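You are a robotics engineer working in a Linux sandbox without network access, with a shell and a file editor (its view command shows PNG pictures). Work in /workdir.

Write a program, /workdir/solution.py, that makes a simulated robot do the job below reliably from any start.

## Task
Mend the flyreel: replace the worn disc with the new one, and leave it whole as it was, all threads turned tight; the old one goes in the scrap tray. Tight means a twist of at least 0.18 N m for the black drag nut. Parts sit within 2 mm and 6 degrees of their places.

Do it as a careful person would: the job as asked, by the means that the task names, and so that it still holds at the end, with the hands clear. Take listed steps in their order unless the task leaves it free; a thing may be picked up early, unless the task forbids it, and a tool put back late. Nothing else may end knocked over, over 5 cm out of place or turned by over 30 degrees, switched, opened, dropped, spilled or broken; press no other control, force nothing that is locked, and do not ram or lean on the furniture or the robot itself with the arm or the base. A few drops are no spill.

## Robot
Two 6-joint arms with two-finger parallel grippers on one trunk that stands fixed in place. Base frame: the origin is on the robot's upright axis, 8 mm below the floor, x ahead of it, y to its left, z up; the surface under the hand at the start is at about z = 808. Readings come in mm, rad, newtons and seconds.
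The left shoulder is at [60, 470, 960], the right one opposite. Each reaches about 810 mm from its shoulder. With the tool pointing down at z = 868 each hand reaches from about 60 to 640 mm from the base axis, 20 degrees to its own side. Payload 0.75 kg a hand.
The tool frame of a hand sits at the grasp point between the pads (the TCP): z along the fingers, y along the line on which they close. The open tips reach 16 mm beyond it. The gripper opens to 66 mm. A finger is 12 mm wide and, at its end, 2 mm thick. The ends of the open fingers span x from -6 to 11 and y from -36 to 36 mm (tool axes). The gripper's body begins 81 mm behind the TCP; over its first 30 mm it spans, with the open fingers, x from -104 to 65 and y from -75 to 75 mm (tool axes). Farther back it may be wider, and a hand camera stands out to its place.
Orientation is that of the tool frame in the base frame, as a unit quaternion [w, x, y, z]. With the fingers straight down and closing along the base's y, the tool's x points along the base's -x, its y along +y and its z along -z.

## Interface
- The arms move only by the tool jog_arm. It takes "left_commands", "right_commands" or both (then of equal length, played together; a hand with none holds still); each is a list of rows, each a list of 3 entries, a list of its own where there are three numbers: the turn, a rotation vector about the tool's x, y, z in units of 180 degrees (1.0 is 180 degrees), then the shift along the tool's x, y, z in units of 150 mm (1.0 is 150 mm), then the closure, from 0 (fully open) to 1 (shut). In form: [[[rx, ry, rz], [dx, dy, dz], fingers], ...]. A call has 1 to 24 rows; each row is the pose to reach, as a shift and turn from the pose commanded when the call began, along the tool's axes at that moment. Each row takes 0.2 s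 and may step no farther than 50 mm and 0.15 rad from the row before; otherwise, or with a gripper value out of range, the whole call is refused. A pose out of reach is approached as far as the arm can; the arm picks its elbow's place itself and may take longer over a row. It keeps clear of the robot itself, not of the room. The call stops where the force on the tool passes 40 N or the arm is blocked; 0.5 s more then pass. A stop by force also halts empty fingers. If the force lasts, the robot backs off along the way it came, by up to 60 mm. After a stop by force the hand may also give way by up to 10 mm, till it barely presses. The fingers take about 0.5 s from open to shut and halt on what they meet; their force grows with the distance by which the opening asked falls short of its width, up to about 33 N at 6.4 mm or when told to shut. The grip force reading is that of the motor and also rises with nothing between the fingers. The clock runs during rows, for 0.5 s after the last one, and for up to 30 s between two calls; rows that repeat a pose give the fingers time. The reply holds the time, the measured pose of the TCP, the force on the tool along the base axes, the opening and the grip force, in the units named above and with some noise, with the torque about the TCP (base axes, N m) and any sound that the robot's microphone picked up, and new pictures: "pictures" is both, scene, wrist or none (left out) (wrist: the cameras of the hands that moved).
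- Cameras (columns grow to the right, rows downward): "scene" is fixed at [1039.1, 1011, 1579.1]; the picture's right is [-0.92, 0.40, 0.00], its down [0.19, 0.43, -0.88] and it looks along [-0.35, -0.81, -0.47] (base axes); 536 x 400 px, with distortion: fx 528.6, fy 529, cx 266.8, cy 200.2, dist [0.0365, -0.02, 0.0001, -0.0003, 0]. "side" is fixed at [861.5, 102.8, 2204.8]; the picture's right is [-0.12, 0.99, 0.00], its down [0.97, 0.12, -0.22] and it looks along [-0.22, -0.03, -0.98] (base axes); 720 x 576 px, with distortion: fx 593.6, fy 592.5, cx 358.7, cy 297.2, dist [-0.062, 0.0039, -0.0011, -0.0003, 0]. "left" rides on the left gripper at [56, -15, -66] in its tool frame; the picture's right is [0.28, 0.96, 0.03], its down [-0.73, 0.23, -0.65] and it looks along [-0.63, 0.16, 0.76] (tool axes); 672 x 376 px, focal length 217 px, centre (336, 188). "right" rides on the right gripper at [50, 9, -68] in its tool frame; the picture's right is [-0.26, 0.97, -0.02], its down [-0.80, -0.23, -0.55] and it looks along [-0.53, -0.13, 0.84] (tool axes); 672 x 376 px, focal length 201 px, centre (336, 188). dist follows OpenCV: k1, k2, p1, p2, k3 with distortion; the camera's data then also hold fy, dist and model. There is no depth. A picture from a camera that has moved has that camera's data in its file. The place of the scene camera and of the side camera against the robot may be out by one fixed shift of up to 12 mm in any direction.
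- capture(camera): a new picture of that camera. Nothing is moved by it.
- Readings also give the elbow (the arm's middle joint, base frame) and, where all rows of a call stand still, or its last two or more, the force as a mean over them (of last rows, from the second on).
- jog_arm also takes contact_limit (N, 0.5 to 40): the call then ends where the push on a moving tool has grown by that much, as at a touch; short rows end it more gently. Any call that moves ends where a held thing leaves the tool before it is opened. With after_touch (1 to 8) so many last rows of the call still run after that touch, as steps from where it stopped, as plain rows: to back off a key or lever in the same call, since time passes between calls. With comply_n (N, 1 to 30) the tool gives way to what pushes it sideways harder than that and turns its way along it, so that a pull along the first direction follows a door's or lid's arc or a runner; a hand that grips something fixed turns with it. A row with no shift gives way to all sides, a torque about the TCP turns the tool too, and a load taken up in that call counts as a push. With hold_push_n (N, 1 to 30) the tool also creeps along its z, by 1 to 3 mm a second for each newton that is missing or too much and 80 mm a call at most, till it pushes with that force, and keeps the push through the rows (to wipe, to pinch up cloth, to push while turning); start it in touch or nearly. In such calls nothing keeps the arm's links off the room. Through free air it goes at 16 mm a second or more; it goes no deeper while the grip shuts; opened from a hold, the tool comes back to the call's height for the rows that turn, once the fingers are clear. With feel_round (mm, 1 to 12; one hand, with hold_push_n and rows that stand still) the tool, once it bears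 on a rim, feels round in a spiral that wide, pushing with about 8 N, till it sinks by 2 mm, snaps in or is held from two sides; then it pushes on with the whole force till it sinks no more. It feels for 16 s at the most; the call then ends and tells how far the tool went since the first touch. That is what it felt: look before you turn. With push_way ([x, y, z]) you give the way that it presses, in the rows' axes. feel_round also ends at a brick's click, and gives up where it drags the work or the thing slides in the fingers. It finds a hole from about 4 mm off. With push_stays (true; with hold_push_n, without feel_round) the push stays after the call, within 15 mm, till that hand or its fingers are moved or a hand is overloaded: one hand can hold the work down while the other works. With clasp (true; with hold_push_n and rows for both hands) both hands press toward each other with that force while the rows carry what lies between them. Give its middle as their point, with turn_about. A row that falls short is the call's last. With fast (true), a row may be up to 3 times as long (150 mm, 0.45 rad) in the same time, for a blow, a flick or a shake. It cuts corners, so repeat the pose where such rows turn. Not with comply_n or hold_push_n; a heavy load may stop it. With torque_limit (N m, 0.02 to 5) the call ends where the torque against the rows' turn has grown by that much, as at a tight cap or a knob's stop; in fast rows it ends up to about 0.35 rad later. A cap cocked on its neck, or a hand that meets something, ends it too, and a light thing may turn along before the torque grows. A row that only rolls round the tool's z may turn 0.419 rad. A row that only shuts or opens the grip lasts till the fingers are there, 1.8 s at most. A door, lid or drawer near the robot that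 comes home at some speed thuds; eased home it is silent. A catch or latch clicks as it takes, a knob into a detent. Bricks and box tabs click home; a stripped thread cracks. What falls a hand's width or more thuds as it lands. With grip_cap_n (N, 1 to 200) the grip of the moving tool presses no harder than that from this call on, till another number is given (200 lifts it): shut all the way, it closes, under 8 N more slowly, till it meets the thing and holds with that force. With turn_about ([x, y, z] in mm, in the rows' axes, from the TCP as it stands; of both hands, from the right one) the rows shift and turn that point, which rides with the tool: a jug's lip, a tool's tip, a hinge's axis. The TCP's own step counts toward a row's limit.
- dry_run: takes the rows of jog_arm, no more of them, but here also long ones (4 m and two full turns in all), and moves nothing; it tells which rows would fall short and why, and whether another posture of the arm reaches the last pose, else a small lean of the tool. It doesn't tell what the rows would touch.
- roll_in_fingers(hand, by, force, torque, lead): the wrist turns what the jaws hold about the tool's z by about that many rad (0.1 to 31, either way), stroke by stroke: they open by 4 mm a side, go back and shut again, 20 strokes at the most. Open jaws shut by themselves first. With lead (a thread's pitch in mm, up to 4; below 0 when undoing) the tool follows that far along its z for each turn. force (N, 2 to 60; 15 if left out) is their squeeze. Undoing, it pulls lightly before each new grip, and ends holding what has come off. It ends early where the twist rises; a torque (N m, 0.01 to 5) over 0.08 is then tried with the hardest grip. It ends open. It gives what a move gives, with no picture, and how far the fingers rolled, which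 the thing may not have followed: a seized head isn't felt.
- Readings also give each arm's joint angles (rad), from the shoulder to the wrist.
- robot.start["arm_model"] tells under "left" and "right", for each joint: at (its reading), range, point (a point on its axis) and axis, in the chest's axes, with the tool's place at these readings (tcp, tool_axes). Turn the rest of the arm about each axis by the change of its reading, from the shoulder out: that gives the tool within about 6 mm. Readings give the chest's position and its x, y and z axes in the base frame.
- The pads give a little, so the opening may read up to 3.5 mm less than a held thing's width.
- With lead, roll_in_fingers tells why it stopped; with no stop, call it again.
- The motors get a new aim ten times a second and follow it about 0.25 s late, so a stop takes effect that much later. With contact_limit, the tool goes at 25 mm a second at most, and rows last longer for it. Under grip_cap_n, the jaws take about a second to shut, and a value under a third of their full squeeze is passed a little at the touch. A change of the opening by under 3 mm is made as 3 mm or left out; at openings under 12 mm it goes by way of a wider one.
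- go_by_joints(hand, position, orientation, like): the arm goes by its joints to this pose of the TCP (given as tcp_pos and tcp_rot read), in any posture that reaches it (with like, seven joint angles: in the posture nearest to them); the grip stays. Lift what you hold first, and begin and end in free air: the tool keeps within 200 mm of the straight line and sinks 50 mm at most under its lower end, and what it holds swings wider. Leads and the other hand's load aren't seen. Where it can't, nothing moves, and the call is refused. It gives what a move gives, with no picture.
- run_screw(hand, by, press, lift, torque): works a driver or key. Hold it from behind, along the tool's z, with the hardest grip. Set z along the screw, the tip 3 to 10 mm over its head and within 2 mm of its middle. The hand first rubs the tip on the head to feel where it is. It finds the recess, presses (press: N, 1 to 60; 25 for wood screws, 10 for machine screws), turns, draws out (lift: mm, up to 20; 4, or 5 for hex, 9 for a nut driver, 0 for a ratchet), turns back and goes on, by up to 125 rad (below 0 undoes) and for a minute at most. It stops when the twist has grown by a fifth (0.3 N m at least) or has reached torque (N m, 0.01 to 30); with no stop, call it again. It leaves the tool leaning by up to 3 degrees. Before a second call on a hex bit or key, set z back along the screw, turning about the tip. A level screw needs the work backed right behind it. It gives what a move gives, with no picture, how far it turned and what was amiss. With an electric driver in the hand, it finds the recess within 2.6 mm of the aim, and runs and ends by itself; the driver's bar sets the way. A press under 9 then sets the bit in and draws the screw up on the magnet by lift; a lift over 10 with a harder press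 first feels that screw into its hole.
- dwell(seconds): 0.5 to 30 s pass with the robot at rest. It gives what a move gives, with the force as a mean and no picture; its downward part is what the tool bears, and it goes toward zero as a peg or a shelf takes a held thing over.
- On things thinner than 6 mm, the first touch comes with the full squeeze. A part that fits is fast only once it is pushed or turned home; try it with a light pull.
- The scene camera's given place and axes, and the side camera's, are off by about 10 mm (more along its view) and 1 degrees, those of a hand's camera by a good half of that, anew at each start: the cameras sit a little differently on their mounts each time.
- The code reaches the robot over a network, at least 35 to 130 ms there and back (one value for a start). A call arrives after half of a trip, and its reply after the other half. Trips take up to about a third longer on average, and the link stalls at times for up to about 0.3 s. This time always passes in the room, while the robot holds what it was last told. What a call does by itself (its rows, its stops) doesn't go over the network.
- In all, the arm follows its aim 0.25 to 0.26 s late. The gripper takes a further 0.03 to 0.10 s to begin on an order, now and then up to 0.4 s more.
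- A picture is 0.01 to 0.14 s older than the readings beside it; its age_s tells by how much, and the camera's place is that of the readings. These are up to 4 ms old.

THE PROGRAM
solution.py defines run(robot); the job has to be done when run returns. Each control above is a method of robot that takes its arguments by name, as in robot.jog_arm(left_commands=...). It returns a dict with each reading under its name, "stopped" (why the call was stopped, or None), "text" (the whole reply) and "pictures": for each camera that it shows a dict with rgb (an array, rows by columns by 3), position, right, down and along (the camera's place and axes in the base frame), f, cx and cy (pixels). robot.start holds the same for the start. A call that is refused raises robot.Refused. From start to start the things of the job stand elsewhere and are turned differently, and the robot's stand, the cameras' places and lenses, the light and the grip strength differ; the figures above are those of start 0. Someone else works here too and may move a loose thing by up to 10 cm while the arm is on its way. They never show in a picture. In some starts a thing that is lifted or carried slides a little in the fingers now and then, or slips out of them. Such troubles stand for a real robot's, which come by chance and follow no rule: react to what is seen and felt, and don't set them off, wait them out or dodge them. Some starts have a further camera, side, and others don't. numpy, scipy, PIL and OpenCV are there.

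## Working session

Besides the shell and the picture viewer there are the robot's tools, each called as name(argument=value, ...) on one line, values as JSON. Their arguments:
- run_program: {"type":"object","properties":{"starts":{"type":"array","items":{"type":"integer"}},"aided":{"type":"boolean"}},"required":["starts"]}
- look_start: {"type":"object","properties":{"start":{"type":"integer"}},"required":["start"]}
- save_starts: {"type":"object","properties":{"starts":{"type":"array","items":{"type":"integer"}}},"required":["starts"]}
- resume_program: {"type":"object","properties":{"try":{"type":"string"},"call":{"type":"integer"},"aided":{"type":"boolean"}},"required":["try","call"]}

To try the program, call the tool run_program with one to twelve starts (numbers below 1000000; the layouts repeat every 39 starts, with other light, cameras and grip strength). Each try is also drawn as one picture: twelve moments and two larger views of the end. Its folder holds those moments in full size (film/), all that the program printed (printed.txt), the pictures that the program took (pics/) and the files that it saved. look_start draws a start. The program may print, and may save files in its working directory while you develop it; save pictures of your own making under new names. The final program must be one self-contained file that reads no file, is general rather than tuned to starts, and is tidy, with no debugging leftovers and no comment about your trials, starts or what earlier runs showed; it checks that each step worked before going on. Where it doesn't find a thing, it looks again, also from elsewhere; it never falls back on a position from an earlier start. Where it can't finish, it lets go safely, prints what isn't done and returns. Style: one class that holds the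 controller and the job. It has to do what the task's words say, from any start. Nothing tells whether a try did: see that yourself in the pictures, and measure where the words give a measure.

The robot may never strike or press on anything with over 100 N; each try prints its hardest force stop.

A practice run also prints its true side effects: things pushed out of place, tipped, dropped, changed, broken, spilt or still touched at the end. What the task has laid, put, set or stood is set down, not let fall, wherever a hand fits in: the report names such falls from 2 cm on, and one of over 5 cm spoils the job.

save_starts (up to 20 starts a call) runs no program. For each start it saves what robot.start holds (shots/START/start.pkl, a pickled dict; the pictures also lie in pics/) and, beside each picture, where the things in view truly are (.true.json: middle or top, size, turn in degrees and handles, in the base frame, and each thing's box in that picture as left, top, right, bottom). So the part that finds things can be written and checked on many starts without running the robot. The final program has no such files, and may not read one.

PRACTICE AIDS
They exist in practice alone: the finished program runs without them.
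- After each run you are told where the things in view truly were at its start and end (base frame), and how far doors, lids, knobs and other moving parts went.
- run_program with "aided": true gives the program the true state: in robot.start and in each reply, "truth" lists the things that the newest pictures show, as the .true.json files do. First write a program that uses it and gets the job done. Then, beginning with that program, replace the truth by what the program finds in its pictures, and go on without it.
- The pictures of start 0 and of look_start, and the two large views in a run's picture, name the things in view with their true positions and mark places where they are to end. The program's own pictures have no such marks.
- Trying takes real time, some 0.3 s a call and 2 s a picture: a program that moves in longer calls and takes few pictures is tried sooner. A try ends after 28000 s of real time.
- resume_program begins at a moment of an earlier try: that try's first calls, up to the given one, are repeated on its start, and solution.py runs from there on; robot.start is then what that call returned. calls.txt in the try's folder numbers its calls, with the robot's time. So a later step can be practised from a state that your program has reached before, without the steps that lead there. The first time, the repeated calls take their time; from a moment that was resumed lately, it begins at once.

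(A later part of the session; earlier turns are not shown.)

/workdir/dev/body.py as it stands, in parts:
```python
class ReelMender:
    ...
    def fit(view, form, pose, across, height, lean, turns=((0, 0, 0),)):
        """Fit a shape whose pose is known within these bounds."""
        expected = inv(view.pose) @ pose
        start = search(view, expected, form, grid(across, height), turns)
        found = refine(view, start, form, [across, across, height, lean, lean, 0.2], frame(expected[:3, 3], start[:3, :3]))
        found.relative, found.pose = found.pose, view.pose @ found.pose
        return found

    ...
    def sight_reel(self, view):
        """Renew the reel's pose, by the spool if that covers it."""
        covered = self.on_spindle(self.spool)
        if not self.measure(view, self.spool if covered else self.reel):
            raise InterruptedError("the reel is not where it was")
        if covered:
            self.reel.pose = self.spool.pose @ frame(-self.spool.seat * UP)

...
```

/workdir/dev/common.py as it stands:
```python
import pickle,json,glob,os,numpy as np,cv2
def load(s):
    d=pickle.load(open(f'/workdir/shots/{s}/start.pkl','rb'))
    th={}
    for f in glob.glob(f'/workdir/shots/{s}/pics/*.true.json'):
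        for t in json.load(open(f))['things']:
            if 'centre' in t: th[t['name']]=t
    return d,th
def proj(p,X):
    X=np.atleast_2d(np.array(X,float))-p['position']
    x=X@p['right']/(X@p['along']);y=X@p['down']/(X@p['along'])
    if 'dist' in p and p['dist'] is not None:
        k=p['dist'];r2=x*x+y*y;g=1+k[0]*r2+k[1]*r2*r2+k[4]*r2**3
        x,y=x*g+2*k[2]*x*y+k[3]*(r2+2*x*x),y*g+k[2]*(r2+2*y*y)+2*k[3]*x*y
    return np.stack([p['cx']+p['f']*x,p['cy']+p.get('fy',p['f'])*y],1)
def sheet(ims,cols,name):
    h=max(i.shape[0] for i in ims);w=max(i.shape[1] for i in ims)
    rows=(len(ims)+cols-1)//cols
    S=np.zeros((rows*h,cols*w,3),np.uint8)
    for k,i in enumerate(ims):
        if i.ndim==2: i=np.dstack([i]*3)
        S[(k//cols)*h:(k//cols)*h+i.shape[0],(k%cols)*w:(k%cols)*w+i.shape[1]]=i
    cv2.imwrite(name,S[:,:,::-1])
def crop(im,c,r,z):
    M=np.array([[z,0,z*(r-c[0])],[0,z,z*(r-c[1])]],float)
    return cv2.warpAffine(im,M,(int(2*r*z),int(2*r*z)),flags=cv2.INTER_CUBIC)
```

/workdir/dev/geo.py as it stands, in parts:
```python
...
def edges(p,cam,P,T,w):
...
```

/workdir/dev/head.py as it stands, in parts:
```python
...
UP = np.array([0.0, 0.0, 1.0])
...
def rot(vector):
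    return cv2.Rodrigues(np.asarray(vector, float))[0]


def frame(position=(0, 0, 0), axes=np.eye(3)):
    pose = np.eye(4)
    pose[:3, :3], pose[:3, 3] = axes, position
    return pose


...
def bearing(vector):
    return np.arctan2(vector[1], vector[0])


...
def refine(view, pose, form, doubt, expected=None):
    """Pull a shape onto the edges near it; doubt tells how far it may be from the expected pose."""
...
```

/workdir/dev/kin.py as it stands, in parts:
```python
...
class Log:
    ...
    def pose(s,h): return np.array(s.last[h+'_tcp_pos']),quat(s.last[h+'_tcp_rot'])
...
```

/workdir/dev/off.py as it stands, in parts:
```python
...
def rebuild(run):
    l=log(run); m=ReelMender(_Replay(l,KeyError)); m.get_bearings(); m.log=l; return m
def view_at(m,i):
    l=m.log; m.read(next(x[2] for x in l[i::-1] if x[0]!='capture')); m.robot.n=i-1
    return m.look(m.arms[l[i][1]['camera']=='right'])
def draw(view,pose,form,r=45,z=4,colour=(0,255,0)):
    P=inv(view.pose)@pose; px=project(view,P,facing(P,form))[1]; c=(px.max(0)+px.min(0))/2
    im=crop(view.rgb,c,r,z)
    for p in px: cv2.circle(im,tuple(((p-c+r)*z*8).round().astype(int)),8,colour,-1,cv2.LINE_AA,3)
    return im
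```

```bash
cd /workdir; sed -n 520,800p dev/body.py; cat dev/trace.py dev/resume.py dev/exp.py dev/off.py dev/sum.py dev/calls.py dev/pics.py show.sh mk.sh
```

```text
        self.check_hold(arm)
        self.settle(arm, self.holding_at(arm, place + 30 * UP), 2, 6)
        if self.lower(arm, self.holding_at(arm, place), 5) > 6:
            raise InterruptedError(f"something is in the way under the {arm.held.name}")
        self.release(arm)

    def lay_in_tray(self, arm):
        """Set the held disc into the tray, wherever that stands by now."""
        def past_disc(views):
            for view in views:
                rim = apply(inv(arm.mount) @ arm.held.in_hand, circle(arm.held.radius + 3, 0, 24)[:, :3])
                cv2.fillConvexPoly(view.clear, pixels(view, rim).round().astype(np.int32), 0)
            return match_tray(views, self.bench, self.tray)

        for _ in range(3):
            self.travel(arm, self.holding_at(arm, self.tray[:3, 3] + 75 * UP))
            found = past_disc([self.check_hold(arm)])
            if found.share > 0.7 and found.seen > 0.08 and norm(gap(self.tray, found.pose)[:2]) < 9:
                self.tray = found.pose
                return self.set_down(arm, self.tray[:3, 3] + 4 * UP)
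            found = past_disc(self.look_around(arm, self.tray[:3, 3]))
            if found.share > 0.6 and found.seen > 0.3:
                self.tray = found.pose
        raise InterruptedError("the scrap tray is not where it was")

    def draw_off(self, arm):
        """Slide the held part up the spindle in short steps that keep the reel in the middle of its jig."""
        part, clear = arm.held, SPINDLE * self.scale + 1
        for _ in range(10):
            height = (arm.pose @ part.in_hand - self.home)[2, 3]
            if height > clear:
                break
            self.move(arm, self.holding_at(arm, self.home[:3, 3] + min(height + 11, clear + 3) * UP), 4)
        if part is self.nut and not (self.measure(self.look(arm), self.spool) and self.place_of(self.spool)):
            self.lower(arm, self.holding_at(arm, self.home[:3, 3] + (part.seat - 2) * UP))
            self.release(arm)
            raise InterruptedError("the reel came up with the drag nut")

    def thread_on(self, arm):
        """Slide the held part down the spindle, as far as it goes without turning."""
        part, length = arm.held, SPINDLE * self.scale
        self.travel(arm, self.holding_at(arm, apply(self.reel.pose, (length + 12) * UP)))
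        for miss in [np.zeros(3)] * 2 + list(circle(2.2, 0, 6)[:, :3]):
            view = self.check_hold(arm)
            if part is self.nut:
                self.sight_reel(view)
            tip = apply(self.reel.pose, length * UP) + miss
            self.settle(arm, self.holding_at(arm, tip + 6 * UP), 0.8, 2.5)
            if part is self.nut:
                left = self.lower(arm, self.holding_at(arm, tip + (part.seat - length) * UP), 4)
                if self.gauge_nut(self.look(arm)) < 54.5 and (self.is_caught() or miss.any() and left < 1.5):
                    return self.release(arm)
            elif self.lower(arm, self.holding_at(arm, tip - 16 * UP)) < 3:
                for height in (32, 20, part.seat):
                    left = self.lower(arm, self.holding_at(arm, self.home[:3, 3] + height * UP))
                if left < 4:
                    return self.release(arm)
            self.draw_off(arm)
        raise InterruptedError(f"the {part.name} does not go onto the spindle")

    def carry(self, part, target):
        """Take a part one leg of its way to the "bench", the "tray" or the "reel"."""
        arms = self.carriers(part, target)
        arm, target = arms[0], target if len(arms) == 1 else "bench"
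        if target == "bench":
            self.survey(arm)
            goal = self.free_spot(part, arms)
        elif target == "reel":
            self.sight_reel(self.hover(arm, self.home[:3, 3] + 105 * UP))
            goal = self.home[:3, 3]
        else:
            goal = self.tray[:3, 3]
        if not self.locate(arm, part):
            return
        self.grasp(arm, part, self.lean_for(arm, part, [part.pose[:2, 3], goal[:2]]).max())
        if self.on_spindle(part):
            self.draw_off(arm)
        if target == "bench":
            self.set_down(arm, goal)
        elif target == "reel":
            self.thread_on(arm)
        else:
            self.lay_in_tray(arm)

    def bring(self, part, target):
        """Carry a part till it is seen at its target."""
        for _ in range(8):
            if self.place_of(part) != target:
                self.carry(part, target)
            elif self.locate(self.busy, part) and self.place_of(part) == target:
                return
        raise InterruptedError(f"the {part.name} does not get to the {target}")

    def turn_spool(self):
        """Turn the crank knob back to where it was found."""
        arm = self.main
        for _ in range(3):
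            if not self.locate(arm, self.spool):
                raise InterruptedError("the spool is not on the reel")
            angle = wrap(bearing(self.home[:, 0]) - bearing(self.spool.pose[:, 0]))
            if abs(angle) < 0.06:
                break
            self.grasp(arm, self.spool, least_lean(arm, apply(self.spool.pose, 65 * UP)))
            self.roll(arm, np.clip(angle, -2.5, 2.5), 0.2)
            self.release(arm)

    # ------------------------------------------------------------ the nut's thread

    def nut_height(self, view):
        height = self.gauge_nut(view)
        if np.isnan(height):
            self.locate(self.main, self.nut)
            raise InterruptedError("the drag nut was not seen on the spindle")
        return height

    def nudge(self, angle):
        """Roll the wrist a little; returns the torque against that."""
        self.roll(self.main, angle)
        return -np.sign(angle) * self.reply[self.main.name + "_ft_torque"][2] - self.friction

    def is_caught(self):
        """Whether the gripped nut sits on the start of its thread, where it won't turn back."""
        caught = any(self.nudge(0.06) > 0.12 for _ in range(4))
        self.roll(self.main, -0.07)
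        return caught

    def reach_nut(self):
        """Bring the open fingers down round the nut on the spindle."""
        arm = self.main
        self.nut_height(self.hover(arm, self.home[:3, 3] + 105 * UP))
        self.friction += np.mean([self.nudge(angle) for angle in (0.15, -0.15) * 3])
        self.grip(arm, self.nut.width + 14)
        place = apply(self.nut.pose, self.nut.grasp * UP)
        self.settle(arm, posture(arm, place + 20 * UP, least_lean(arm, place + 20 * UP)), 1.5, 4)
        self.settle(arm, posture(arm, place + 2 * UP, least_lean(arm, place, REACH + 8)), 2, 4)

    def grip_nut(self, roll):
        """With the open fingers round the nut, roll back, grip anew and bear down; returns the nut's height."""
        arm = self.main
        if norm((arm.pose - self.nut.pose)[:2, 3]) > 5:
            self.reach_nut()
        self.roll(arm, roll - self.wrist(arm))
        height = self.nut_height(self.look(arm))
        place = np.r_[(self.nut.pose + self.home)[:2, 3] / 2, self.nut.pose[2, 3] + self.nut.grasp]
        goal = posture(arm, place, least_lean(arm, place, REACH + 8), roll + arm.offset[5] * self.spin(arm))
        self.settle(arm, goal, 1.3, 2.2)
        self.shut_on(arm, self.nut)
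        self.move(arm, raised(goal, arm.pose[2, 3] - place[2] - 4), touch=True)
        return height

    def loosen(self):
        """Ease the gripped nut back in short steps; True once it turns lightly."""
        felt = [self.nudge(0.15)]
        for _ in range(6):
            felt.append(self.nudge(0.15))
            if max(felt[-2:]) < 0.1 or len(felt) > 3 and min(felt[-3:]) > 0.27:
                break
        return max(felt[-2:]) < 0.1

    def unscrew(self):
        """Turn the nut, stroke by stroke, till it rises no more."""
        arm, heights = self.main, []
        self.reach_nut()
        for _ in range(14):
            heights.append(self.grip_nut(-STROKE))
            free = heights[-1] > 51 and self.is_caught()
            if not free and (heights[-1] > NUT_HOME + 1.2 or self.loosen()):
                self.roll(arm, STROKE - self.wrist(arm), torque_limit=0.15)
            self.grip(arm, self.nut.width + 14)
            if free or len(heights) > 2 and heights[-1] > 51 and heights[-1] - heights[-3] < 1.1:
                return
        raise InterruptedError("the drag nut does not come loose")

    def pull_tight(self):
        """Turn the gripped nut on in steps too short for the fingers to roll off; returns the torque reached."""
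        angle, felt = 0.1, np.zeros(2)
        while felt[-2:].mean() < TIGHT and (felt > 0.13).sum() < 7 and self.wrist(self.main) - angle > -STROKE:
            felt = np.r_[felt, self.nudge(-angle)]
            angle = min(1.5 * angle, np.clip(1.3 * (TIGHT - felt[-1]), 0.06, 0.3))
        return (felt[1:] + felt[:-1]).max() / 2

    def tighten(self):
        """Run the nut down till a turn is left, and pull it tight."""
        arm, enough = self.main, TIGHT
        self.reach_nut()
        for _ in range(14):
            loose = 2 * np.pi * (self.grip_nut(STROKE) - NUT_HOME - 1) / PITCH
            if loose > 0:
                self.roll(arm, -min(loose, 2 * STROKE), torque_limit=0.15)
            felt = self.pull_tight()
            self.grip(arm, self.nut.width + 14)
            if felt > enough:
                if self.nut_height(self.hover(arm, self.home[:3, 3] + 105 * UP)) < NUT_HOME + 1.2:
                    return print(f"The drag nut is tight: {felt:.2f} N m.")
                self.take_nut_off()
                raise InterruptedError("the drag nut went on askew")
            if felt > 0.13:
                enough = max(enough - 0.02, TIGHT - 0.04)
        raise InterruptedError("the drag nut does not get tight")

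    # ------------------------------------------------------------ the job

    def get_bearings(self):
        """Find the reel, calibrate both arms on it, and find the new disc and the tray."""
        self.spool.pose = None
        for arm in self.arms:
            self.survey(arm)
            arm.sightings = []
        self.hunt(self.spool)
        for arm in self.arms[::-1]:
            self.calibrate(arm)
        self.home = self.reel.pose = raised(self.spool.pose, -self.spool.seat)
        self.bench = self.home[2, 3] - JIG
        self.main = min(self.arms, key=lambda arm: norm(arm.shoulder - self.home[:3, 3]))
        self.nut.pose, self.worn.pose = raised(self.home, self.nut.seat), raised(self.home, self.worn.seat)
        self.hunt(self.new)
        self.hunt_tray()

    def take_nut_off(self):
        if self.on_spindle(self.nut):
            self.unscrew()
        self.bring(self.nut, "bench")

    def fasten(self):
        self.bring(self.nut, "reel")
        self.tighten()

    def empty_hand(self):
        """Put down whatever the working hand holds, and open it."""
        arm = self.busy
        if arm.held:
            try:
                place = self.free_spot(arm.held, [arm])
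                self.travel(arm, self.holding_at(arm, place + 30 * UP))
                self.lower(arm, self.holding_at(arm, place), 5)
                self.release(arm)
            except InterruptedError as trouble:
                print(f"While putting a part aside: {trouble}")
        if arm.closure == 1 and arm.width > 5 and not arm.held:
            self.grip(arm, arm.width + 14)

    def persist(self, action, *arguments):
        """Do a step; after a trouble, begin it again with an empty hand."""
        for _ in range(6):
            try:
                return action(*arguments)
            except InterruptedError as trouble:
                print(f"Trouble: {trouble}")
                self.empty_hand()
        raise RuntimeError("the same step went wrong again and again")

    def run(self):
        steps = [("find the things", self.get_bearings),
                 ("take the drag nut off", self.take_nut_off),
                 ("take the spool off", self.bring, self.spool, "bench"),
                 ("put the worn disc into the scrap tray", self.bring, self.worn, "tray"),
                 ("put the new disc on", self.bring, self.new, "reel"),
                 ("put the spool back", self.bring, self.spool, "reel"),
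                 ("turn the spool as it was", self.turn_spool),
                 ("put the drag nut back and tighten it", self.fasten)]
        try:
            while steps:
                self.persist(*steps[0][1:])
                steps.pop(0)
            print("The reel is mended.")
        except (RuntimeError, self.robot.Refused) as trouble:
            print(f"Given up: {trouble}. Not done: " + "; ".join(entry[0] for entry in steps))
        try:
            self.empty_hand()
            self.park(self.busy)
        except (InterruptedError, self.robot.Refused) as trouble:
            print(f"The hands are not clear: {trouble}")


def run(robot):
    ReelMender(robot).run()


# ======== development tracing
import sys as _sys, pickle as _pickle, time as _time, traceback as _tb
np.set_printoptions(suppress=True, linewidth=250, precision=1)
def _s(x):
    if isinstance(x, Bag):
        if hasattr(x, 'share'): return 'share %.2f seen %.2f %s tilt %.1f' % (x.share, x.seen, x.pose[:3, 3], np.degrees(tilt(x.pose)))
        return getattr(x, 'name', '.')
    if isinstance(x, np.ndarray): return str(x[:3, 3]) if x.shape == (4, 4) else str(x) if x.size < 7 else '..'
    if isinstance(x, (float, np.floating)): return '%.2f' % x
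    if isinstance(x, (list, tuple)): return '..'
    return str(x)
_depth = [0]; _quiet = [0]
def _wrap(name, before=False, after=None):
    f = getattr(ReelMender, name, None)
    if f is None: return
    static = isinstance(ReelMender.__dict__[name], staticmethod)
    def g(self, *a, **k):
        head = '%s%s(%s)' % (' ' * _depth[0], name, '' if name == 'fit' else ', '.join(map(_s, a)))
        if before: print('[%d %.0fs]' % (self.robot.n, self.reply['time']), head, flush=True)
        _depth[0] += 1; _quiet[0] += name == 'scan'
        try: r = f(*a, **k) if static else f(self, *a, **k)
        except Exception as e:
            if not getattr(e, 'told', 0): print('[%d]' % self.robot.n, head, '!!!', repr(e)); e.told = 1; _truth(self)
            raise
        finally: _depth[0] -= 1; _quiet[0] -= name == 'scan'
        if name == 'fit' and _quiet[0]: return r
        if after or not before: print('[%d]' % self.robot.n, head, '->', _s(r), after(self, *a) if after else '')
        return r
    setattr(ReelMender, name, g)
def _truth(self, *a):
    if 'truth' not in self.robot.start: return ''
    o = []
    for t in self.robot.capture(camera='side').get('truth', []):
        if any(n in t['name'] for n in ('disc', 'gold', 'nut', 'fly reel', 'tray')) and 'centre' in t and 'tilt' in t:
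            o.append('%s %d,%d,%d y%d t%d' % ((t['name'].split()[0 if 'disc' in t['name'] else -1],) + tuple(t['centre']) + (t['yaw'], t['tilt'])))
    print('      TRUE', '; '.join(o)); return ''
def _arm(self, arm, *a): return 'at %s w %.1f F %s' % (arm.pose[:3, 3], arm.width, self.reply[arm.name + '_ft_force'])
def _cal(self, *a): return 'scale %.3f spool %s ' % (self.scale, self.spool.pose[:3, 3]) + ' '.join('%s %s' % (np.degrees(x.offset), x.play[1:3] * 1e3) for x in self.arms)
for _n in ('carry', 'unscrew', 'tighten', 'empty_hand', 'turn_spool'): _wrap(_n, True, _truth)
for _n in ('survey', 'hunt', 'hunt_tray', 'thread_on', 'set_down', 'lay_in_tray', 'locate', 'turn_over', 'look_around'): _wrap(_n, True)
for _n in ('fit', 'scan', 'free_spot', 'gauge_nut', 'nudge', 'loosen', 'is_caught', 'pull_tight'): _wrap(_n)
for _n in ('lower', 'draw_off'): _wrap(_n, False, _arm)
_wrap('calibrate', False, _cal)
_wrap('grasp', True, lambda s, arm, part, *a: 'w %.1f in hand %s' % (arm.width, _s(part.in_hand)))
_wrap('check_hold', False, lambda s, arm: '%s %s' % (_s(arm.held.in_hand), np.degrees(arm.held.in_hand[:2, 2])))
_wrap('grip_nut', False, lambda s, *a: _arm(s, s.main) + ' lean %s' % np.degrees(s.main.pose[:2, 2]))
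_mt = match_tray
def match_tray(*a):
    r = _mt(*a); print('   tray', _s(r)); return r
class _Rec:
    def __init__(s, robot): s._r = robot; s.start = robot.start; s.Refused = robot.Refused; s.log = [('start', {}, robot.start)]; s.n = 0
    def __getattr__(s, name):
        def f(**k):
            o = getattr(s._r, name)(**k); s.n += 1
            s.log.append((name, k, dict(o, pictures={c: dict(p, rgb=cv2.imencode('.png', p['rgb'])[1]) for c, p in (o.get('pictures') or {}).items() if c != 'side'})))
            ex = [l for l in o['text'].split('\n') if not l.startswith(('left_', 'right_', 'chest', 'time', 'taken', 'stopped')) and 'joints allow' not in l]
            if ex or o['stopped']: print('[%d] ##' % s.n, name, o['stopped'], ex)
            return o
        return f
def run(robot):
    out = _sys.stdout; _sys.stdout = open('out.txt', 'w', buffering=1); robot = _Rec(robot); t0 = _time.time()
    try: ReelMender(robot).run()
    except Exception: _tb.print_exc(file=_sys.stdout); print('CRASH', file=out)
    finally:
        print('real', _time.time() - t0, 'cpu', _time.process_time()); _pickle.dump(robot.log, open('log.pkl', 'wb'))

# ======== resume harness: replays the log's first calls through get_bearings, then goes live
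class _Replay:
    def __init__(s, log, Refused): s.log = log; s.start = {k: v for k, v in log[0][2].items() if k != 'truth'}; s.n = 0; s.Refused = Refused
    def __getattr__(s, name):
        def f(**k):
            while True:
                s.n += 1
                n, kk, r = s.log[s.n]
                if n == name and kk.get('camera') != 'side': break
                if name != 'capture' and kk.get('camera') != 'side':
                    s.n -= 1; return next(x[2] for x in s.log[s.n::-1] if x[0] != 'capture')
            return dict(r, pictures={c: dict(p, rgb=cv2.imdecode(p['rgb'], 1)) for c, p in r['pictures'].items()})
        return f
def run(robot):
    out = _sys.stdout; _sys.stdout = open('/dev/null', 'w')
    log = _pickle.load(open('/workdir/runs/%s/log.pkl' % RUN, 'rb'))
    m = ReelMender(_Replay(log, robot.Refused)); m.get_bearings()
    _sys.stdout = open('out.txt', 'w', buffering=1); m.robot = robot = _Rec(robot); robot.log = log[:CALL + 1]; robot.n = CALL
    m.read(next(x[2] for x in log[CALL::-1] if x[0] != 'capture'))
    for a in m.arms:
        a.closure = next(x[1][a.name + '_commands'][-1][2] for x in log[CALL::-1] if a.name + '_commands' in x[1])
    m.busy = m.main
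    try: experiment(m, m.main)
    except Exception: _tb.print_exc(file=_sys.stdout); print('CRASH', file=out)
    finally: _pickle.dump(robot.log, open('log.pkl', 'wb'))
def say(m, a, t=''): print(t, a.pose[:3, 3], 'q6 %.2f w %.1f' % (m.wrist(a), a.width), 'F', m.reply[a.name + '_ft_force'], 'Tz', m.reply[a.name + '_ft_torque'][2])
RUN, CALL = '027_start0', 514
def experiment(m, a):
    m.nut.pose = raised(m.home, 48.4)
    m.tighten()
    m.reach_nut(); m.grip_nut(1.0); _truth(m)
    for k in range(8):
        f = m.nudge(-0.03); say(m, a); _truth(m)
        if f > 0.29: break
    m.grip(a, 40); m.grip_nut(-1.0); _truth(m)
    for k in range(7):
        f = m.nudge(0.15 if k else 0.05); say(m, a); _truth(m)
# offline: rebuild the calibrated controller from a run's log
import sys;sys.path.insert(0,'/workdir/dev')
from pics import log,pic,sheet,crop,glob,pickle
import io,contextlib
exec(open('/workdir/dev/head.py').read()+open('/workdir/dev/body.py').read())
exec(open('/workdir/dev/resume.py').read().split('def run(')[0])
np.set_printoptions(suppress=True,precision=2,linewidth=200)
def rebuild(run):
    l=log(run); m=ReelMender(_Replay(l,KeyError)); m.get_bearings(); m.log=l; return m
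def view_at(m,i):
    l=m.log; m.read(next(x[2] for x in l[i::-1] if x[0]!='capture')); m.robot.n=i-1
    return m.look(m.arms[l[i][1]['camera']=='right'])
def draw(view,pose,form,r=45,z=4,colour=(0,255,0)):
    P=inv(view.pose)@pose; px=project(view,P,facing(P,form))[1]; c=(px.max(0)+px.min(0))/2
    im=crop(view.rgb,c,r,z)
    for p in px: cv2.circle(im,tuple(((p-c+r)*z*8).round().astype(int)),8,colour,-1,cv2.LINE_AA,3)
    return im
import sys,re,glob
for d in sorted(glob.glob('/workdir/runs/%s*'%sys.argv[1])):
    L=open(d+'/out.txt').read().split('\n');T='\n'.join(L)
    f=lambda p:re.findall(p,T)
    print('==',d.split('/')[-1],f(r'calibrate\(left\) -> None (scale \S+ spool \[.*?\])')[-1:],'real',f(r'real (\d+)'),'calls',f(r'\n\[(\d+)')[-1])
    print('  nut',' '.join('%.1f'%float(x) for x in f(r'grip_nut\(\S+\) -> (\S+)')),'| grasps',' '.join('%s:%s%s'%(a[0],p.split()[0 if 'disc' in p else -1],l[1:]) for a,p,l in f(r'grasp\((\w+), ([\w ]+), (\S+)\) ->')))
    for i,x in enumerate(L):
        if '!!!' in x or '##' in x or x.startswith(('Given','The ','While','Traceback')) or 'look_around' in x: print('  ',re.sub(r'InterruptedError|; the commanded.*?one','',x)[:170])
from pics import *
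from scipy.spatial.transform import Rotation as R
np.set_printoptions(suppress=True,precision=1,linewidth=220)
l=log(sys.argv[1]);h=sys.argv[2]
for i in range(int(sys.argv[3]),int(sys.argv[4])+1):
    n,k,r=l[i]
    if n=='capture': continue
    rows=k.get(h+'_commands'); q=r[h+'_tcp_rot']; M=R.from_quat(q[1:]+q[:1]).as_matrix()
    print(i,n,len(rows) if rows else '', (np.array(rows[-1][1])*150) if rows else '', '%.2f'%rows[-1][2] if rows else '', r[h+'_tcp_pos'],'lean',np.degrees(M[:2,2]),'q',[r[h+'_joint angles'][j] for j in (0,1,3,4,5,6)],'F',r[h+'_ft_force'],'Tz',r[h+'_ft_torque'][2],'w',r[h+'_width'])
import sys;sys.path.insert(0,'/workdir/dev')
from common import *
def log(run):
    l=pickle.load(open(glob.glob(f'/workdir/runs/{run}*/log.pkl')[0] if '_' not in run else f'/workdir/runs/{run}/log.pkl','rb'))
    return l
def pic(l,i):
    p=dict(list(l[i][2]['pictures'].values())[0]); p['rgb']=cv2.imdecode(p['rgb'],1); return p
if __name__=='__main__':
    l=log(sys.argv[1]); ims=[]
    for a in sys.argv[2:]:
        i=int(a)
        while not l[i][2].get('pictures'): i-=1
        im=pic(l,i)['rgb'].copy(); cv2.putText(im,str(i),(5,20),0,0.7,(255,255,0),2); ims.append(im)
    if len(ims)==1: ims=[cv2.resize(ims[0],None,fx=2,fy=2,interpolation=cv2.INTER_CUBIC)]
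    sheet(ims,min(2,len(ims)),'/workdir/v/a.png')
# show.sh run from to [all]
awk -v a=$2 -v b=$3 '/^\[/{n=substr($1,2)+0} n>=a && n<=b' /workdir/runs/$1/out.txt | if [ -n "$4" ]; then cat; else grep -v "fit()\|survey(\|locate(\|-> None $\|^.[0-9]* [0-9]*s.  *grasp"; fi | sed 's/ F \[[^]]*\]//; s/InterruptedError//; s/  */ /g' | awk '/nudge/{printf "%s ", $4; next} {print}' | cut -c1-170
cd /workdir
case "$1" in
final) cat dev/head.py dev/body.py > solution.py;;
exp) cat dev/head.py dev/body.py dev/trace.py dev/resume.py dev/exp.py > solution.py;;
*) cat dev/head.py dev/body.py dev/trace.py > solution.py;;
esac
python -c "import solution"
```

```bash
cd /workdir; sh show.sh 029_start2 380 490 | cut -c1-220 | head -90
```

```text
[381] lower(left, [470.1 90. 888. ]) -> -8.21 at [470. 91.1 879.8] w 30.4
[382] lower(left, [472.7 88.6 877. ]) -> 0.35 at [474.2 87.4 877.3] w 30.4
[383] lower(left, [472.7 88.6 865. ]) -> -2.39 at [472.7 87.8 862.6] w 30.4
[384] lower(left, [472.7 88.6 854.2]) -> 0.07 at [473.2 87.3 854.3] w 30.4
 TRUE new 477,90,814 y138 t0; spool 477,90,834 y3 t0; nut 565,201,805 y112 t0; worn 432,229,808 y-168 t0; frame 485,90,831 y-178 t0; tray 432,230,807 y-75 t0
[392 475s] turn_spool()
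 TRUE new 477,90,814 y138 t0; spool 477,90,834 y3 t0; nut 565,201,805 y112 t0; worn 432,229,808 y-168 t0; frame 485,90,831 y-178 t0; tray 432,230,807 y-75 t0
[395 476s] carry(drag nut, reel)
[413] grasp(left, drag nut, 0.00) -> None w 26.1 in hand [ 0.5 0.4 24.4]
[413 491s] thread_on(left)
[416] check_hold(left) -> . [ 0.1 0.4 24.4] [0.4 0. ]
[422] lower(left, [474.2 87.6 877.8], 4) -> -0.08 at [473.7 88.1 877.7] w 26.1
[423] gauge_nut(.) -> nan 
[425] draw_off(left) -> None at [474.1 87.5 893.3] w 26.1
[426] check_hold(left) -> . [ 0.2 0.5 24.1] [0.4 0. ]
[432] lower(left, [471.5 90. 877.5], 4) -> 0.20 at [471.8 90.1 877.7] w 25.9
[433] gauge_nut(.) -> nan 
[436] draw_off(left) -> None at [473.7 88.3 890.2] w 25.9
[437] check_hold(left) -> . [ 0.3 0.3 20.6] [-2.9 -0.5]
[441] lower(left, [471.8 91.2 874.2], 4) -> 3.11 at [472.2 88.1 877.3] w 26.1
[442] gauge_nut(.) -> nan 
[444] draw_off(left) -> None at [472.7 88.7 881.6] w 26.1
[445] check_hold(left) -> . [ 0.7 0.4 23.9] [-2.3 0.2]
[451] lower(left, [471. 92. 877.2], 4) -> 0.05 at [471.6 89.5 877.2] w 26.3
[452] gauge_nut(.) -> nan 
[454] draw_off(left) -> None at [470.9 89.9 885.2] w 26.1
[455] check_hold(left) -> . [ 0.9 0.2 23.7] [-2.3 0.2]
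[462] lower(left, [468.1 91.3 876.8], 4) -> 4.41 at [467.4 91.8 881.2] w 26.1
[463] gauge_nut(.) -> nan 
[465] draw_off(left) -> None at [469.7 90.5 885.6] w 26.1
[466] check_hold(left) -> . [ 0.8 0.2 23.4] [-2.3 0.2]
[472] lower(left, [468.6 88.6 876.3], 4) -> 4.43 at [468.8 87.5 880.7] w 26.1
[473] gauge_nut(.) -> 55.93 
[475] draw_off(left) -> None at [472.4 92.3 884.7] w 26.1
[476] check_hold(left) -> . [ 1.1 0.7 23.1] [-2.2 0.2]
[478] lower(left, [471.4 85.9 876.2], 4) -> 0.32 at [470.8 88.6 876.5] w 26.1
[479] gauge_nut(.) -> nan 
[482] draw_off(left) -> None at [473.3 88.1 890.9] w 26.1
[483] check_hold(left) -> . [ 1. 0.3 23.1] [-2.2 0.2]
[486] lower(left, [471.8 88.4 876.4], 4) -> -0.05 at [470.9 89. 876.4] w 26.1
[487] gauge_nut(.) -> nan 
[489] draw_off(left) -> None at [472.2 88. 888.8] w 26.1
[489] thread_on(left) !!! ('the drag nut does not go onto the spindle')
 TRUE new 474,91,814 y138 t0; spool 475,91,834 y3 t0; nut 476,90,877 y101 t0; worn 432,229,808 y-168 t0; frame 482,91,831 y-178 t0; tray 432,230,807 y-75 t0
Trouble: the drag nut does not go onto the spindle
[490 552s] empty_hand()
[490] free_spot(drag nut, ..) -> [366. 90. 793.1] 
```

```bash
cd /workdir; cat > /tmp/a.py <<'E'
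import sys; sys.path.insert(0,'/workdir/dev')
from off import *
m=rebuild('029_start2')
ims=[]
for i in (423,433,473):
    v=view_at(m,i); m.sight_reel(v)
    rim = Bag(edges=m.nut.form.edges[:70], solids=m.nut.form.solids, knurled=True)
    foot = inv(v.pose) @ m.reel.pose
    foot = foot @ frame(axes=rot(bearing(inv(foot)[:, 3]) * UP))
    for h in np.arange(47,58,2):
        f=refine(v, foot @ frame(h * m.scale * UP), rim, [0.02, 0.5, 3, 1e-3, 1e-3, 1e-3])
        print(i,h,'%.2f %.2f'%(f.share,f.seen),(inv(foot)@f.pose)[:3,3]/m.scale)
    ims.append(draw(v,m.reel.pose@frame(52.3*m.scale*UP),rim,50,4))
sheet(ims,3,'/workdir/v/a.png')
E
python /tmp/a.py
```

```text
423 47 0.05 0.41 [ 0.   -0.11 46.45]
423 49 0.00 0.41 [ 0.  0. 49.]
423 51 0.44 0.39 [-0.    0.04 52.83]
423 53 0.44 0.39 [ 0.    0.   52.84]
423 55 0.44 0.39 [ 0.    0.03 52.8 ]
423 57 0.26 0.41 [-0.    0.05 57.66]
433 47 0.05 0.41 [ 0. -0. 47.]
433 49 0.00 0.39 [ 0. -0. 49.]
433 51 0.44 0.39 [-0.    0.12 53.28]
433 53 0.39 0.39 [-0.   -0.04 53.46]
433 55 0.41 0.37 [ 0.   -0.04 53.47]
433 57 0.29 0.37 [-0.    0.03 58.14]
473 47 0.00 0.43 [-0.  0. 47.]
473 49 0.00 0.43 [-0.  0. 49.]
473 51 0.00 0.43 [-0.  0. 51.]
473 53 0.55 0.44 [-0.    0.24 55.6 ]
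473 55 0.60 0.44 [-0.    0.17 55.9 ]
473 57 0.65 0.44 [ 0.    0.14 55.91]
```

View /workdir/v/a.png

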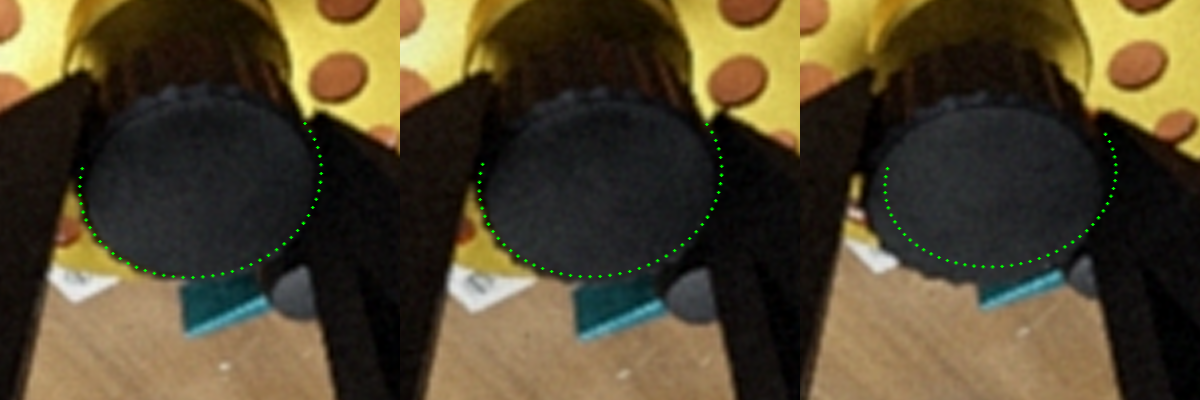

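```bash
cd /workdir; ls shots | head -3; python - <<'E'
import json,glob
t=json.load(open(glob.glob('/workdir/shots/0/pics/*side*.true.json')[0]))
for x in (t if isinstance(t,list) else t.get('things',t)): print({k:v for k,v in x.items() if k!='box'})
E
for r in 1 3 17 24; do grep -c "is_caught" runs/029_start$r/out.txt; grep -A14 "carry(drag nut, reel)" runs/029_start$r/out.txt | head -0; done; grep -h "is_caught\|gauge_nut(.) -> nan" runs/029_start{1,3,17,24}/out.txt; sh show.sh 029_start17 200 480 | grep -v TRUE | head -60
```

```text
0
1
10
{'name': 'new disc', 'centre': [408.0, -153.0, 817.0], 'size': [64.0, 64.0, 16.0], 'yaw': -52.0, 'tilt': 0, 'foot_top_z': [808.0, 825.0]}
{'name': 'gold fly spool', 'centre': [427.0, 38.0, 846.0], 'size': [91.0, 91.0, 46.0], 'yaw': -2.0, 'tilt': 0, 'foot_top_z': [823.0, 869.0]}
{'name': 'black drag nut', 'centre': [427.0, 38.0, 872.0], 'size': [27.0, 27.0, 18.0], 'yaw': -47.0, 'tilt': 0, 'foot_top_z': [863.0, 881.0]}
{'name': 'scrap tray', 'top': [395.0, 160.0, 812.0], 'size': [90.0, 113.0], 'yaw': -93.0}
{'name': 'scrap tray', 'centre': [395.0, 160.0, 820.0], 'size': [96.0, 119.0, 24.0], 'yaw': -93.0, 'tilt': 0, 'foot_top_z': [808.0, 832.0]}
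{'name': 'fly reel frame', 'centre': [434.0, 38.0, 843.0], 'size': [113.0, 98.0, 57.0], 'yaw': 178.0, 'tilt': 0, 'foot_top_z': [814.0, 871.0]}
{'name': 'pliers', 'centre': [576.0, 136.0, 816.0], 'size': [163.0, 38.0, 15.0], 'yaw': -95.0, 'tilt': 1, 'foot_top_z': [807.0, 825.0], 'handles': [[587.0, 174.0, 815.0]]}
{'name': 'sponge', 'centre': [611.0, -90.0, 825.0], 'corners': [[665.0, -88.0, 809.0], [587.0, -42.0, 837.0], [557.0, -94.0, 812.0], [635.0, -139.0, 838.0]], 'top_z': 841.0}
{'name': 'reel clicker button', 'centre': [693.0, -19.0, 1028.0], 'handles': [[692.0, -19.0, 1028.0]], 'moves': 'slides', 'axis': [0.03, 0.0, 1.0], 'now': -0.0, 'shut_open': [0.0, 12.0]}
{'name': 'marker pen', 'centre': [552.0, -389.0, 818.0], 'size': [135.0, 20.0, 18.0], 'yaw': -88.0, 'tilt': 0, 'foot_top_z': [808.0, 827.0]}
{'name': 'driver battery', 'centre': [679.0, -337.0, 839.0], 'size': [66.0, 62.0, 34.0], 'yaw': -97.0, 'tilt': 90, 'foot_top_z': [808.0, 870.0]}
5
5
5
4
[125]  is_caught() -> False 
[139]  is_caught() -> False 
[154]  is_caught() -> False 
[169]  is_caught() -> False 
[426]   is_caught() -> True 
[94]  is_caught() -> False 
[107]  is_caught() -> False 
[120]  is_caught() -> False 
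[134]  is_caught() -> False 
[364]   is_caught() -> True 
[115]  is_caught() -> False 
[128]  is_caught() -> False 
[141]  is_caught() -> False 
[156]  is_caught() -> False 
[542]   is_caught() -> True 
[117]  is_caught() -> False 
[132]  is_caught() -> False 
[143]  is_caught() -> True 
[400]   is_caught() -> True 
[200 277s] carry(spool, bench)
[208] free_spot(spool, ..) -> [398. 42. 800.1] 
[220] grasp(right, spool, 0.23) -> None w 31.2 in hand [ 9.7 0.4 47.6]
[225] draw_off(right) -> None at [435. -92.4 918.6] w 31.2
[225 304s] set_down(right, [398. 42. 800.1])
[229] check_hold(right) -> . [ 9.2 0.6 47.7] [-12.5 -0.5]
[233] lower(right, [397.4 40.7 848.6], 5) -> 1.09 at [399.4 44. 849.7] w 31.2
[241 321s] carry(worn disc, tray)
[252] grasp(right, worn disc, 0.00) -> None w 20.7 in hand [ 1.5 -0. 22. ]
[258] draw_off(right) -> None at [437.8 -89.3 893.5] w 20.7
[258 337s] lay_in_tray(right)
[262] check_hold(right) -> . [ 1.3 0. 22. ] [0.3 0.5]
 tray share 0.98 seen 0.28 [ 350. -200. 800.1] tilt 0.0
[262 341s] set_down(right, [ 350. -200. 804.1])
[265] check_hold(right) -> . [ 1.2 -0.1 21.7] [0.4 0.5]
[267] lower(right, [ 351. -199.2 825.8], 5) -> 0.52 at [ 351.7 -197.6 826.3] w 20.5
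[275 353s] carry(new disc, reel)
[291] grasp(right, new disc, 0.00) -> None w 20.7 in hand [ 1.3 -0. 22.8]
[291 368s] thread_on(right)
[294] check_hold(right) -> . [ 0.8 -0.4 23.2] [ 0.1 -0.1]
[298] lower(right, [436.7 -89.7 873.9]) -> -0.32 at [438.1 -88.8 873.6] w 20.7
[299] lower(right, [436.5 -90.2 861.2]) -> -0.70 at [437.9 -88.9 860.5] w 20.7
[300] lower(right, [436.5 -90.2 849.2]) -> -1.97 at [438. -89. 847.3] w 20.7
[303] lower(right, [436.5 -90.2 833.5]) -> 1.31 at [438.5 -88.6 834.8] w 20.7
[312 392s] carry(new disc, reel)
[326] grasp(right, new disc, 0.00) -> None w 20.7 in hand [ 0.4 -0. 23.2]
[331] draw_off(right) -> None at [436.3 -91.2 891.2] w 20.7
[331 409s] thread_on(right)
[334] check_hold(right) -> . [ 0.3 0.5 23.2] [ 0.1 -0.3]
[336] lower(right, [434.9 -92.1 874.2]) -> -0.27 at [435.9 -91.2 873.9] w 20.7
[337] lower(right, [436.7 -91.1 861.2]) -> -2.82 at [436.3 -91. 858.4] w 20.7
[338] lower(right, [436.7 -91.1 849.2]) -> -2.76 at [436.6 -90.7 846.5] w 20.7
[341] lower(right, [436.7 -91.1 833.5]) -> 1.49 at [437.7 -90. 834.9] w 20.7
[350 428s] carry(new disc, reel)
[364] grasp(right, new disc, 0.00) -> None w 20.7 in hand [-0.5 0.1 22.4]
[369] draw_off(right) -> None at [435.6 -91.5 889.7] w 20.7
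[369 444s] thread_on(right)
[372] check_hold(right) -> . [ 0.1 0.2 22.9] [ 0.4 -0.5]
[374] lower(right, [433.9 -91.7 873.5]) -> -1.97 at [435.6 -91.6 871.6] w 20.7
[375] lower(right, [436.4 -90.9 861. ]) -> -3.30 at [435.6 -91.4 857.7] w 20.7
[376] lower(right, [436.4 -90.9 849. ]) -> -3.65 at [436.2 -90.8 845.3] w 20.7
[379] lower(right, [436.4 -90.9 833.2]) -> 1.14 at [437. -90. 834.3] w 20.7
[388 464s] carry(new disc, reel)
[404] grasp(right, new disc, 0.00) -> None w 20.7 in hand [ 0.5 -0.1 21.6]
[409] draw_off(right) -> None at [437. -90.6 890.6] w 20.7
[409 481s] thread_on(right)
[412] check_hold(right) -> . [ 0.9 0.4 22.5] [ 0.1 -0.3]
[416] lower(right, [435.6 -91.9 873.4]) -> 0.03 at [436. -91. 873.5] w 20.7
[417] lower(right, [437. -90.7 860.6]) -> -1.91 at [436.5 -90.6 858.7] w 20.7
[418] lower(right, [437. -90.7 848.6]) -> -1.97 at [436.9 -90. 846.6] w 20.7
[419] lower(right, [437. -90.7 832.8]) -> 1.11 at [437.2 -90. 833.9] w 20.7
Trouble: the new disc does not get to the reel
[429 500s] empty_hand()
[430 500s] carry(new disc, reel)
[444] grasp(right, new disc, 0.00) -> None w 20.7 in hand [ 0.2 -0.2 23.2]
[449] draw_off(right) -> None at [437.1 -90.9 890.7] w 20.7
[449 517s] thread_on(right)
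[452] check_hold(right) -> . [ 0.3 -0.1 23.7] [ 0.4 -0.3]
[459] lower(right, [434.5 -91.7 874.1]) -> -4.04 at [435.4 -91.4 870. ] w 20.7
[460] lower(right, [436.3 -90.6 861.7]) -> -5.96 at [435.7 -90.8 855.8] w 20.7
```

```bash
cd /workdir; sh show.sh 029_start17 300 314 all; grep TRUE runs/029_start17/out.txt | cut -c1-140 | sed -n '1p;4,12p'; grep calibrate runs/029_start17/out.txt; python dev/pics.py 029_start17 283 311; grep -n "grip_nut\|is_caught" runs/029_start24/out.txt | cut -c1-120 | head -14
```

```text
[300] lower(right, [436.5 -90.2 849.2]) -> -1.97 at [438. -89. 847.3] w 20.7
[303] lower(right, [436.5 -90.2 833.5]) -> 1.31 at [438.5 -88.6 834.8] w 20.7
 TRUE new 435,-90,818 y-93 t0; spool 399,47,824 y6 t0; nut 326,-88,809 y-134 t0; worn 351,-199,812 y172 t0; frame 443,-91,835 y175 t0; tray 351,-199,811 y80 t0
[305] carry(new disc, reel) -> None 
[306 385s] locate(right, new disc)
[312] fit() -> share 0.59 seen 1.00 [434.7 -90.8 817.1] tilt 1.0 
[312 392s] carry(new disc, reel)
      TRUE new 513,-303,808 y-118 t0; spool 436,-90,839 y-5 t0; nut 435,-90,870 y-143 t0; frame 443,-91,835 y175 t0; tray 351,-199,811 y80 t
      TRUE new 513,-303,808 y-118 t0; spool 399,47,824 y6 t0; nut 326,-88,809 y-134 t0; worn 351,-199,812 y172 t0; tray 351,-199,811 y80 t0;
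      TRUE new 435,-90,818 y-93 t0; spool 399,47,824 y6 t0; nut 326,-88,809 y-134 t0; worn 351,-199,812 y172 t0; frame 443,-91,835 y175 t0; 
      TRUE new 436,-90,818 y-93 t0; spool 399,47,824 y6 t0; nut 326,-88,809 y-134 t0; worn 351,-199,812 y172 t0; frame 443,-91,835 y175 t0; 
      TRUE new 435,-90,818 y-92 t0; spool 399,47,824 y6 t0; nut 326,-88,809 y-134 t0; worn 351,-199,812 y172 t0; frame 443,-91,835 y175 t0; 
      TRUE new 435,-90,818 y-94 t0; spool 399,47,824 y6 t0; nut 326,-88,809 y-134 t0; worn 351,-199,812 y172 t0; frame 442,-91,835 y175 t0; 
      TRUE new 435,-90,818 y-94 t0; spool 399,47,824 y6 t0; nut 326,-88,809 y-134 t0; worn 351,-199,812 y172 t0; frame 442,-91,835 y175 t0; 
      TRUE new 435,-90,818 y-94 t0; spool 399,47,824 y6 t0; nut 326,-88,809 y-134 t0; worn 351,-199,812 y172 t0; frame 442,-91,835 y175 t0; 
      TRUE new 435,-91,818 y-94 t0; spool 435,-91,839 y-6 t0; nut 326,-88,809 y-134 t0; worn 351,-199,812 y172 t0; frame 442,-91,835 y175 t0
      TRUE new 435,-91,818 y-94 t0; spool 435,-91,839 y-6 t0; nut 326,-88,809 y-134 t0; worn 351,-199,812 y172 t0; frame 442,-91,835 y175 t0
[33] calibrate(right) -> None scale 1.052 spool [433.4 -87.3 816.1] [-0. -0. -0.  0. -0. -0.] [14.  8.] [-0.  -0.1 -0.1  1.2 -0.1 -0.5] [15.3 10.2]
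[51] calibrate(left) -> None scale 1.051 spool [436.1 -91.1 815.5] [-1.  -0.2 -0.2  2.6  0.1  1.4] [17.1  7.7] [-0.5 -0.2  0.1  1.2 -0.2 -0.6] [15.3 10.2]
48:[78]  grip_nut(-2.85) -> 48.51 at [433.   11.6 881.8] w 25.7 F [17.5, -21.2, -0.4] lean [ 1.2 -1.4]
54:[93]  grip_nut(-2.85) -> 49.33 at [434.    9.9 884.8] w 25.7 F [-11.7, 14.9, 0.4] lean [ 1.6 -2. ]
57:[102]  grip_nut(-2.85) -> 50.24 at [435.4   8.4 884.2] w 25.4 F [-14.9, 17.2, -2.8] lean [ 1.8 -2.2]
60:[112]  grip_nut(-2.85) -> 51.01 at [433.1   8.7 887.9] w 25.7 F [16.4, -21.2, 0.7] lean [ 2.  -2.3]
65:[117]  is_caught() -> False 
68:[127]  grip_nut(-2.85) -> 51.66 at [432.8  12.1 877.6] w 25.7 F [15.8, -19.9, 1.8] lean [ 1.3 -1.3]
73:[132]  is_caught() -> False 
76:[140]  grip_nut(-2.85) -> 51.87 at [434.9  11.8 883.9] w 25.7 F [-14.2, 16.5, 4.6] lean [ 1.4 -1.4]
79:[143]  is_caught() -> True 
212:[400]   is_caught() -> True 
228:[427]  grip_nut(2.85) -> 52.49 at [431.6  12.9 883.2] w 25.7 F [18.0, -21.9, -0.1] lean [ 1.  -1.3]
232:[436]  grip_nut(2.85) -> 51.64 at [433.1  11.1 884.9] w 25.7 F [-11.4, 15.5, 1.7] lean [ 1.3 -1.3]
236:[450]  grip_nut(2.85) -> 50.82 at [432.2  13.  883.4] w 25.7 F [16.5, -20.5, 0.0] lean [ 1.  -1.2]
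240:[460]  grip_nut(2.85) -> 50.69 at [432.   10.4 884.8] w 25.7 F [-5.1, 8.1, 0.1] lean [ 1.5 -1.9]
```

View /workdir/v/a.png

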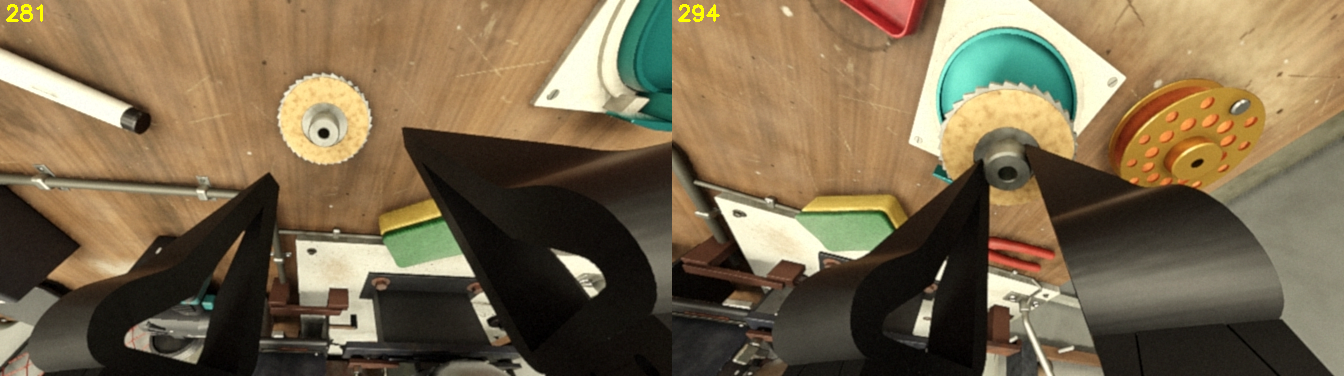

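```bash
cd /workdir; cat > /tmp/a.py <<'E'
import sys; sys.path.insert(0,'/workdir/dev')
from off import *
m=rebuild('029_start17')
ims=[]
v=view_at(m,312)
for z,h in ((811.5,4),(811.5,3),(810.3,3)):
    P=frame([437,-90,z])
    f=m.fit(v,m.new.form,P,9,h,0.015); print(f.share,f.pose[:3,3])
    ims.append(draw(v,f.pose,m.new.form,70,3))
sheet(ims,3,'/workdir/v/a.png')
E
python /tmp/a.py
```

```text
0.5973154362416108 [434.54 -90.88 817.28]
0.697986577181208 [436.53 -90.06 814.12]
0.7248322147651006 [436.56 -90.02 814.03]
```

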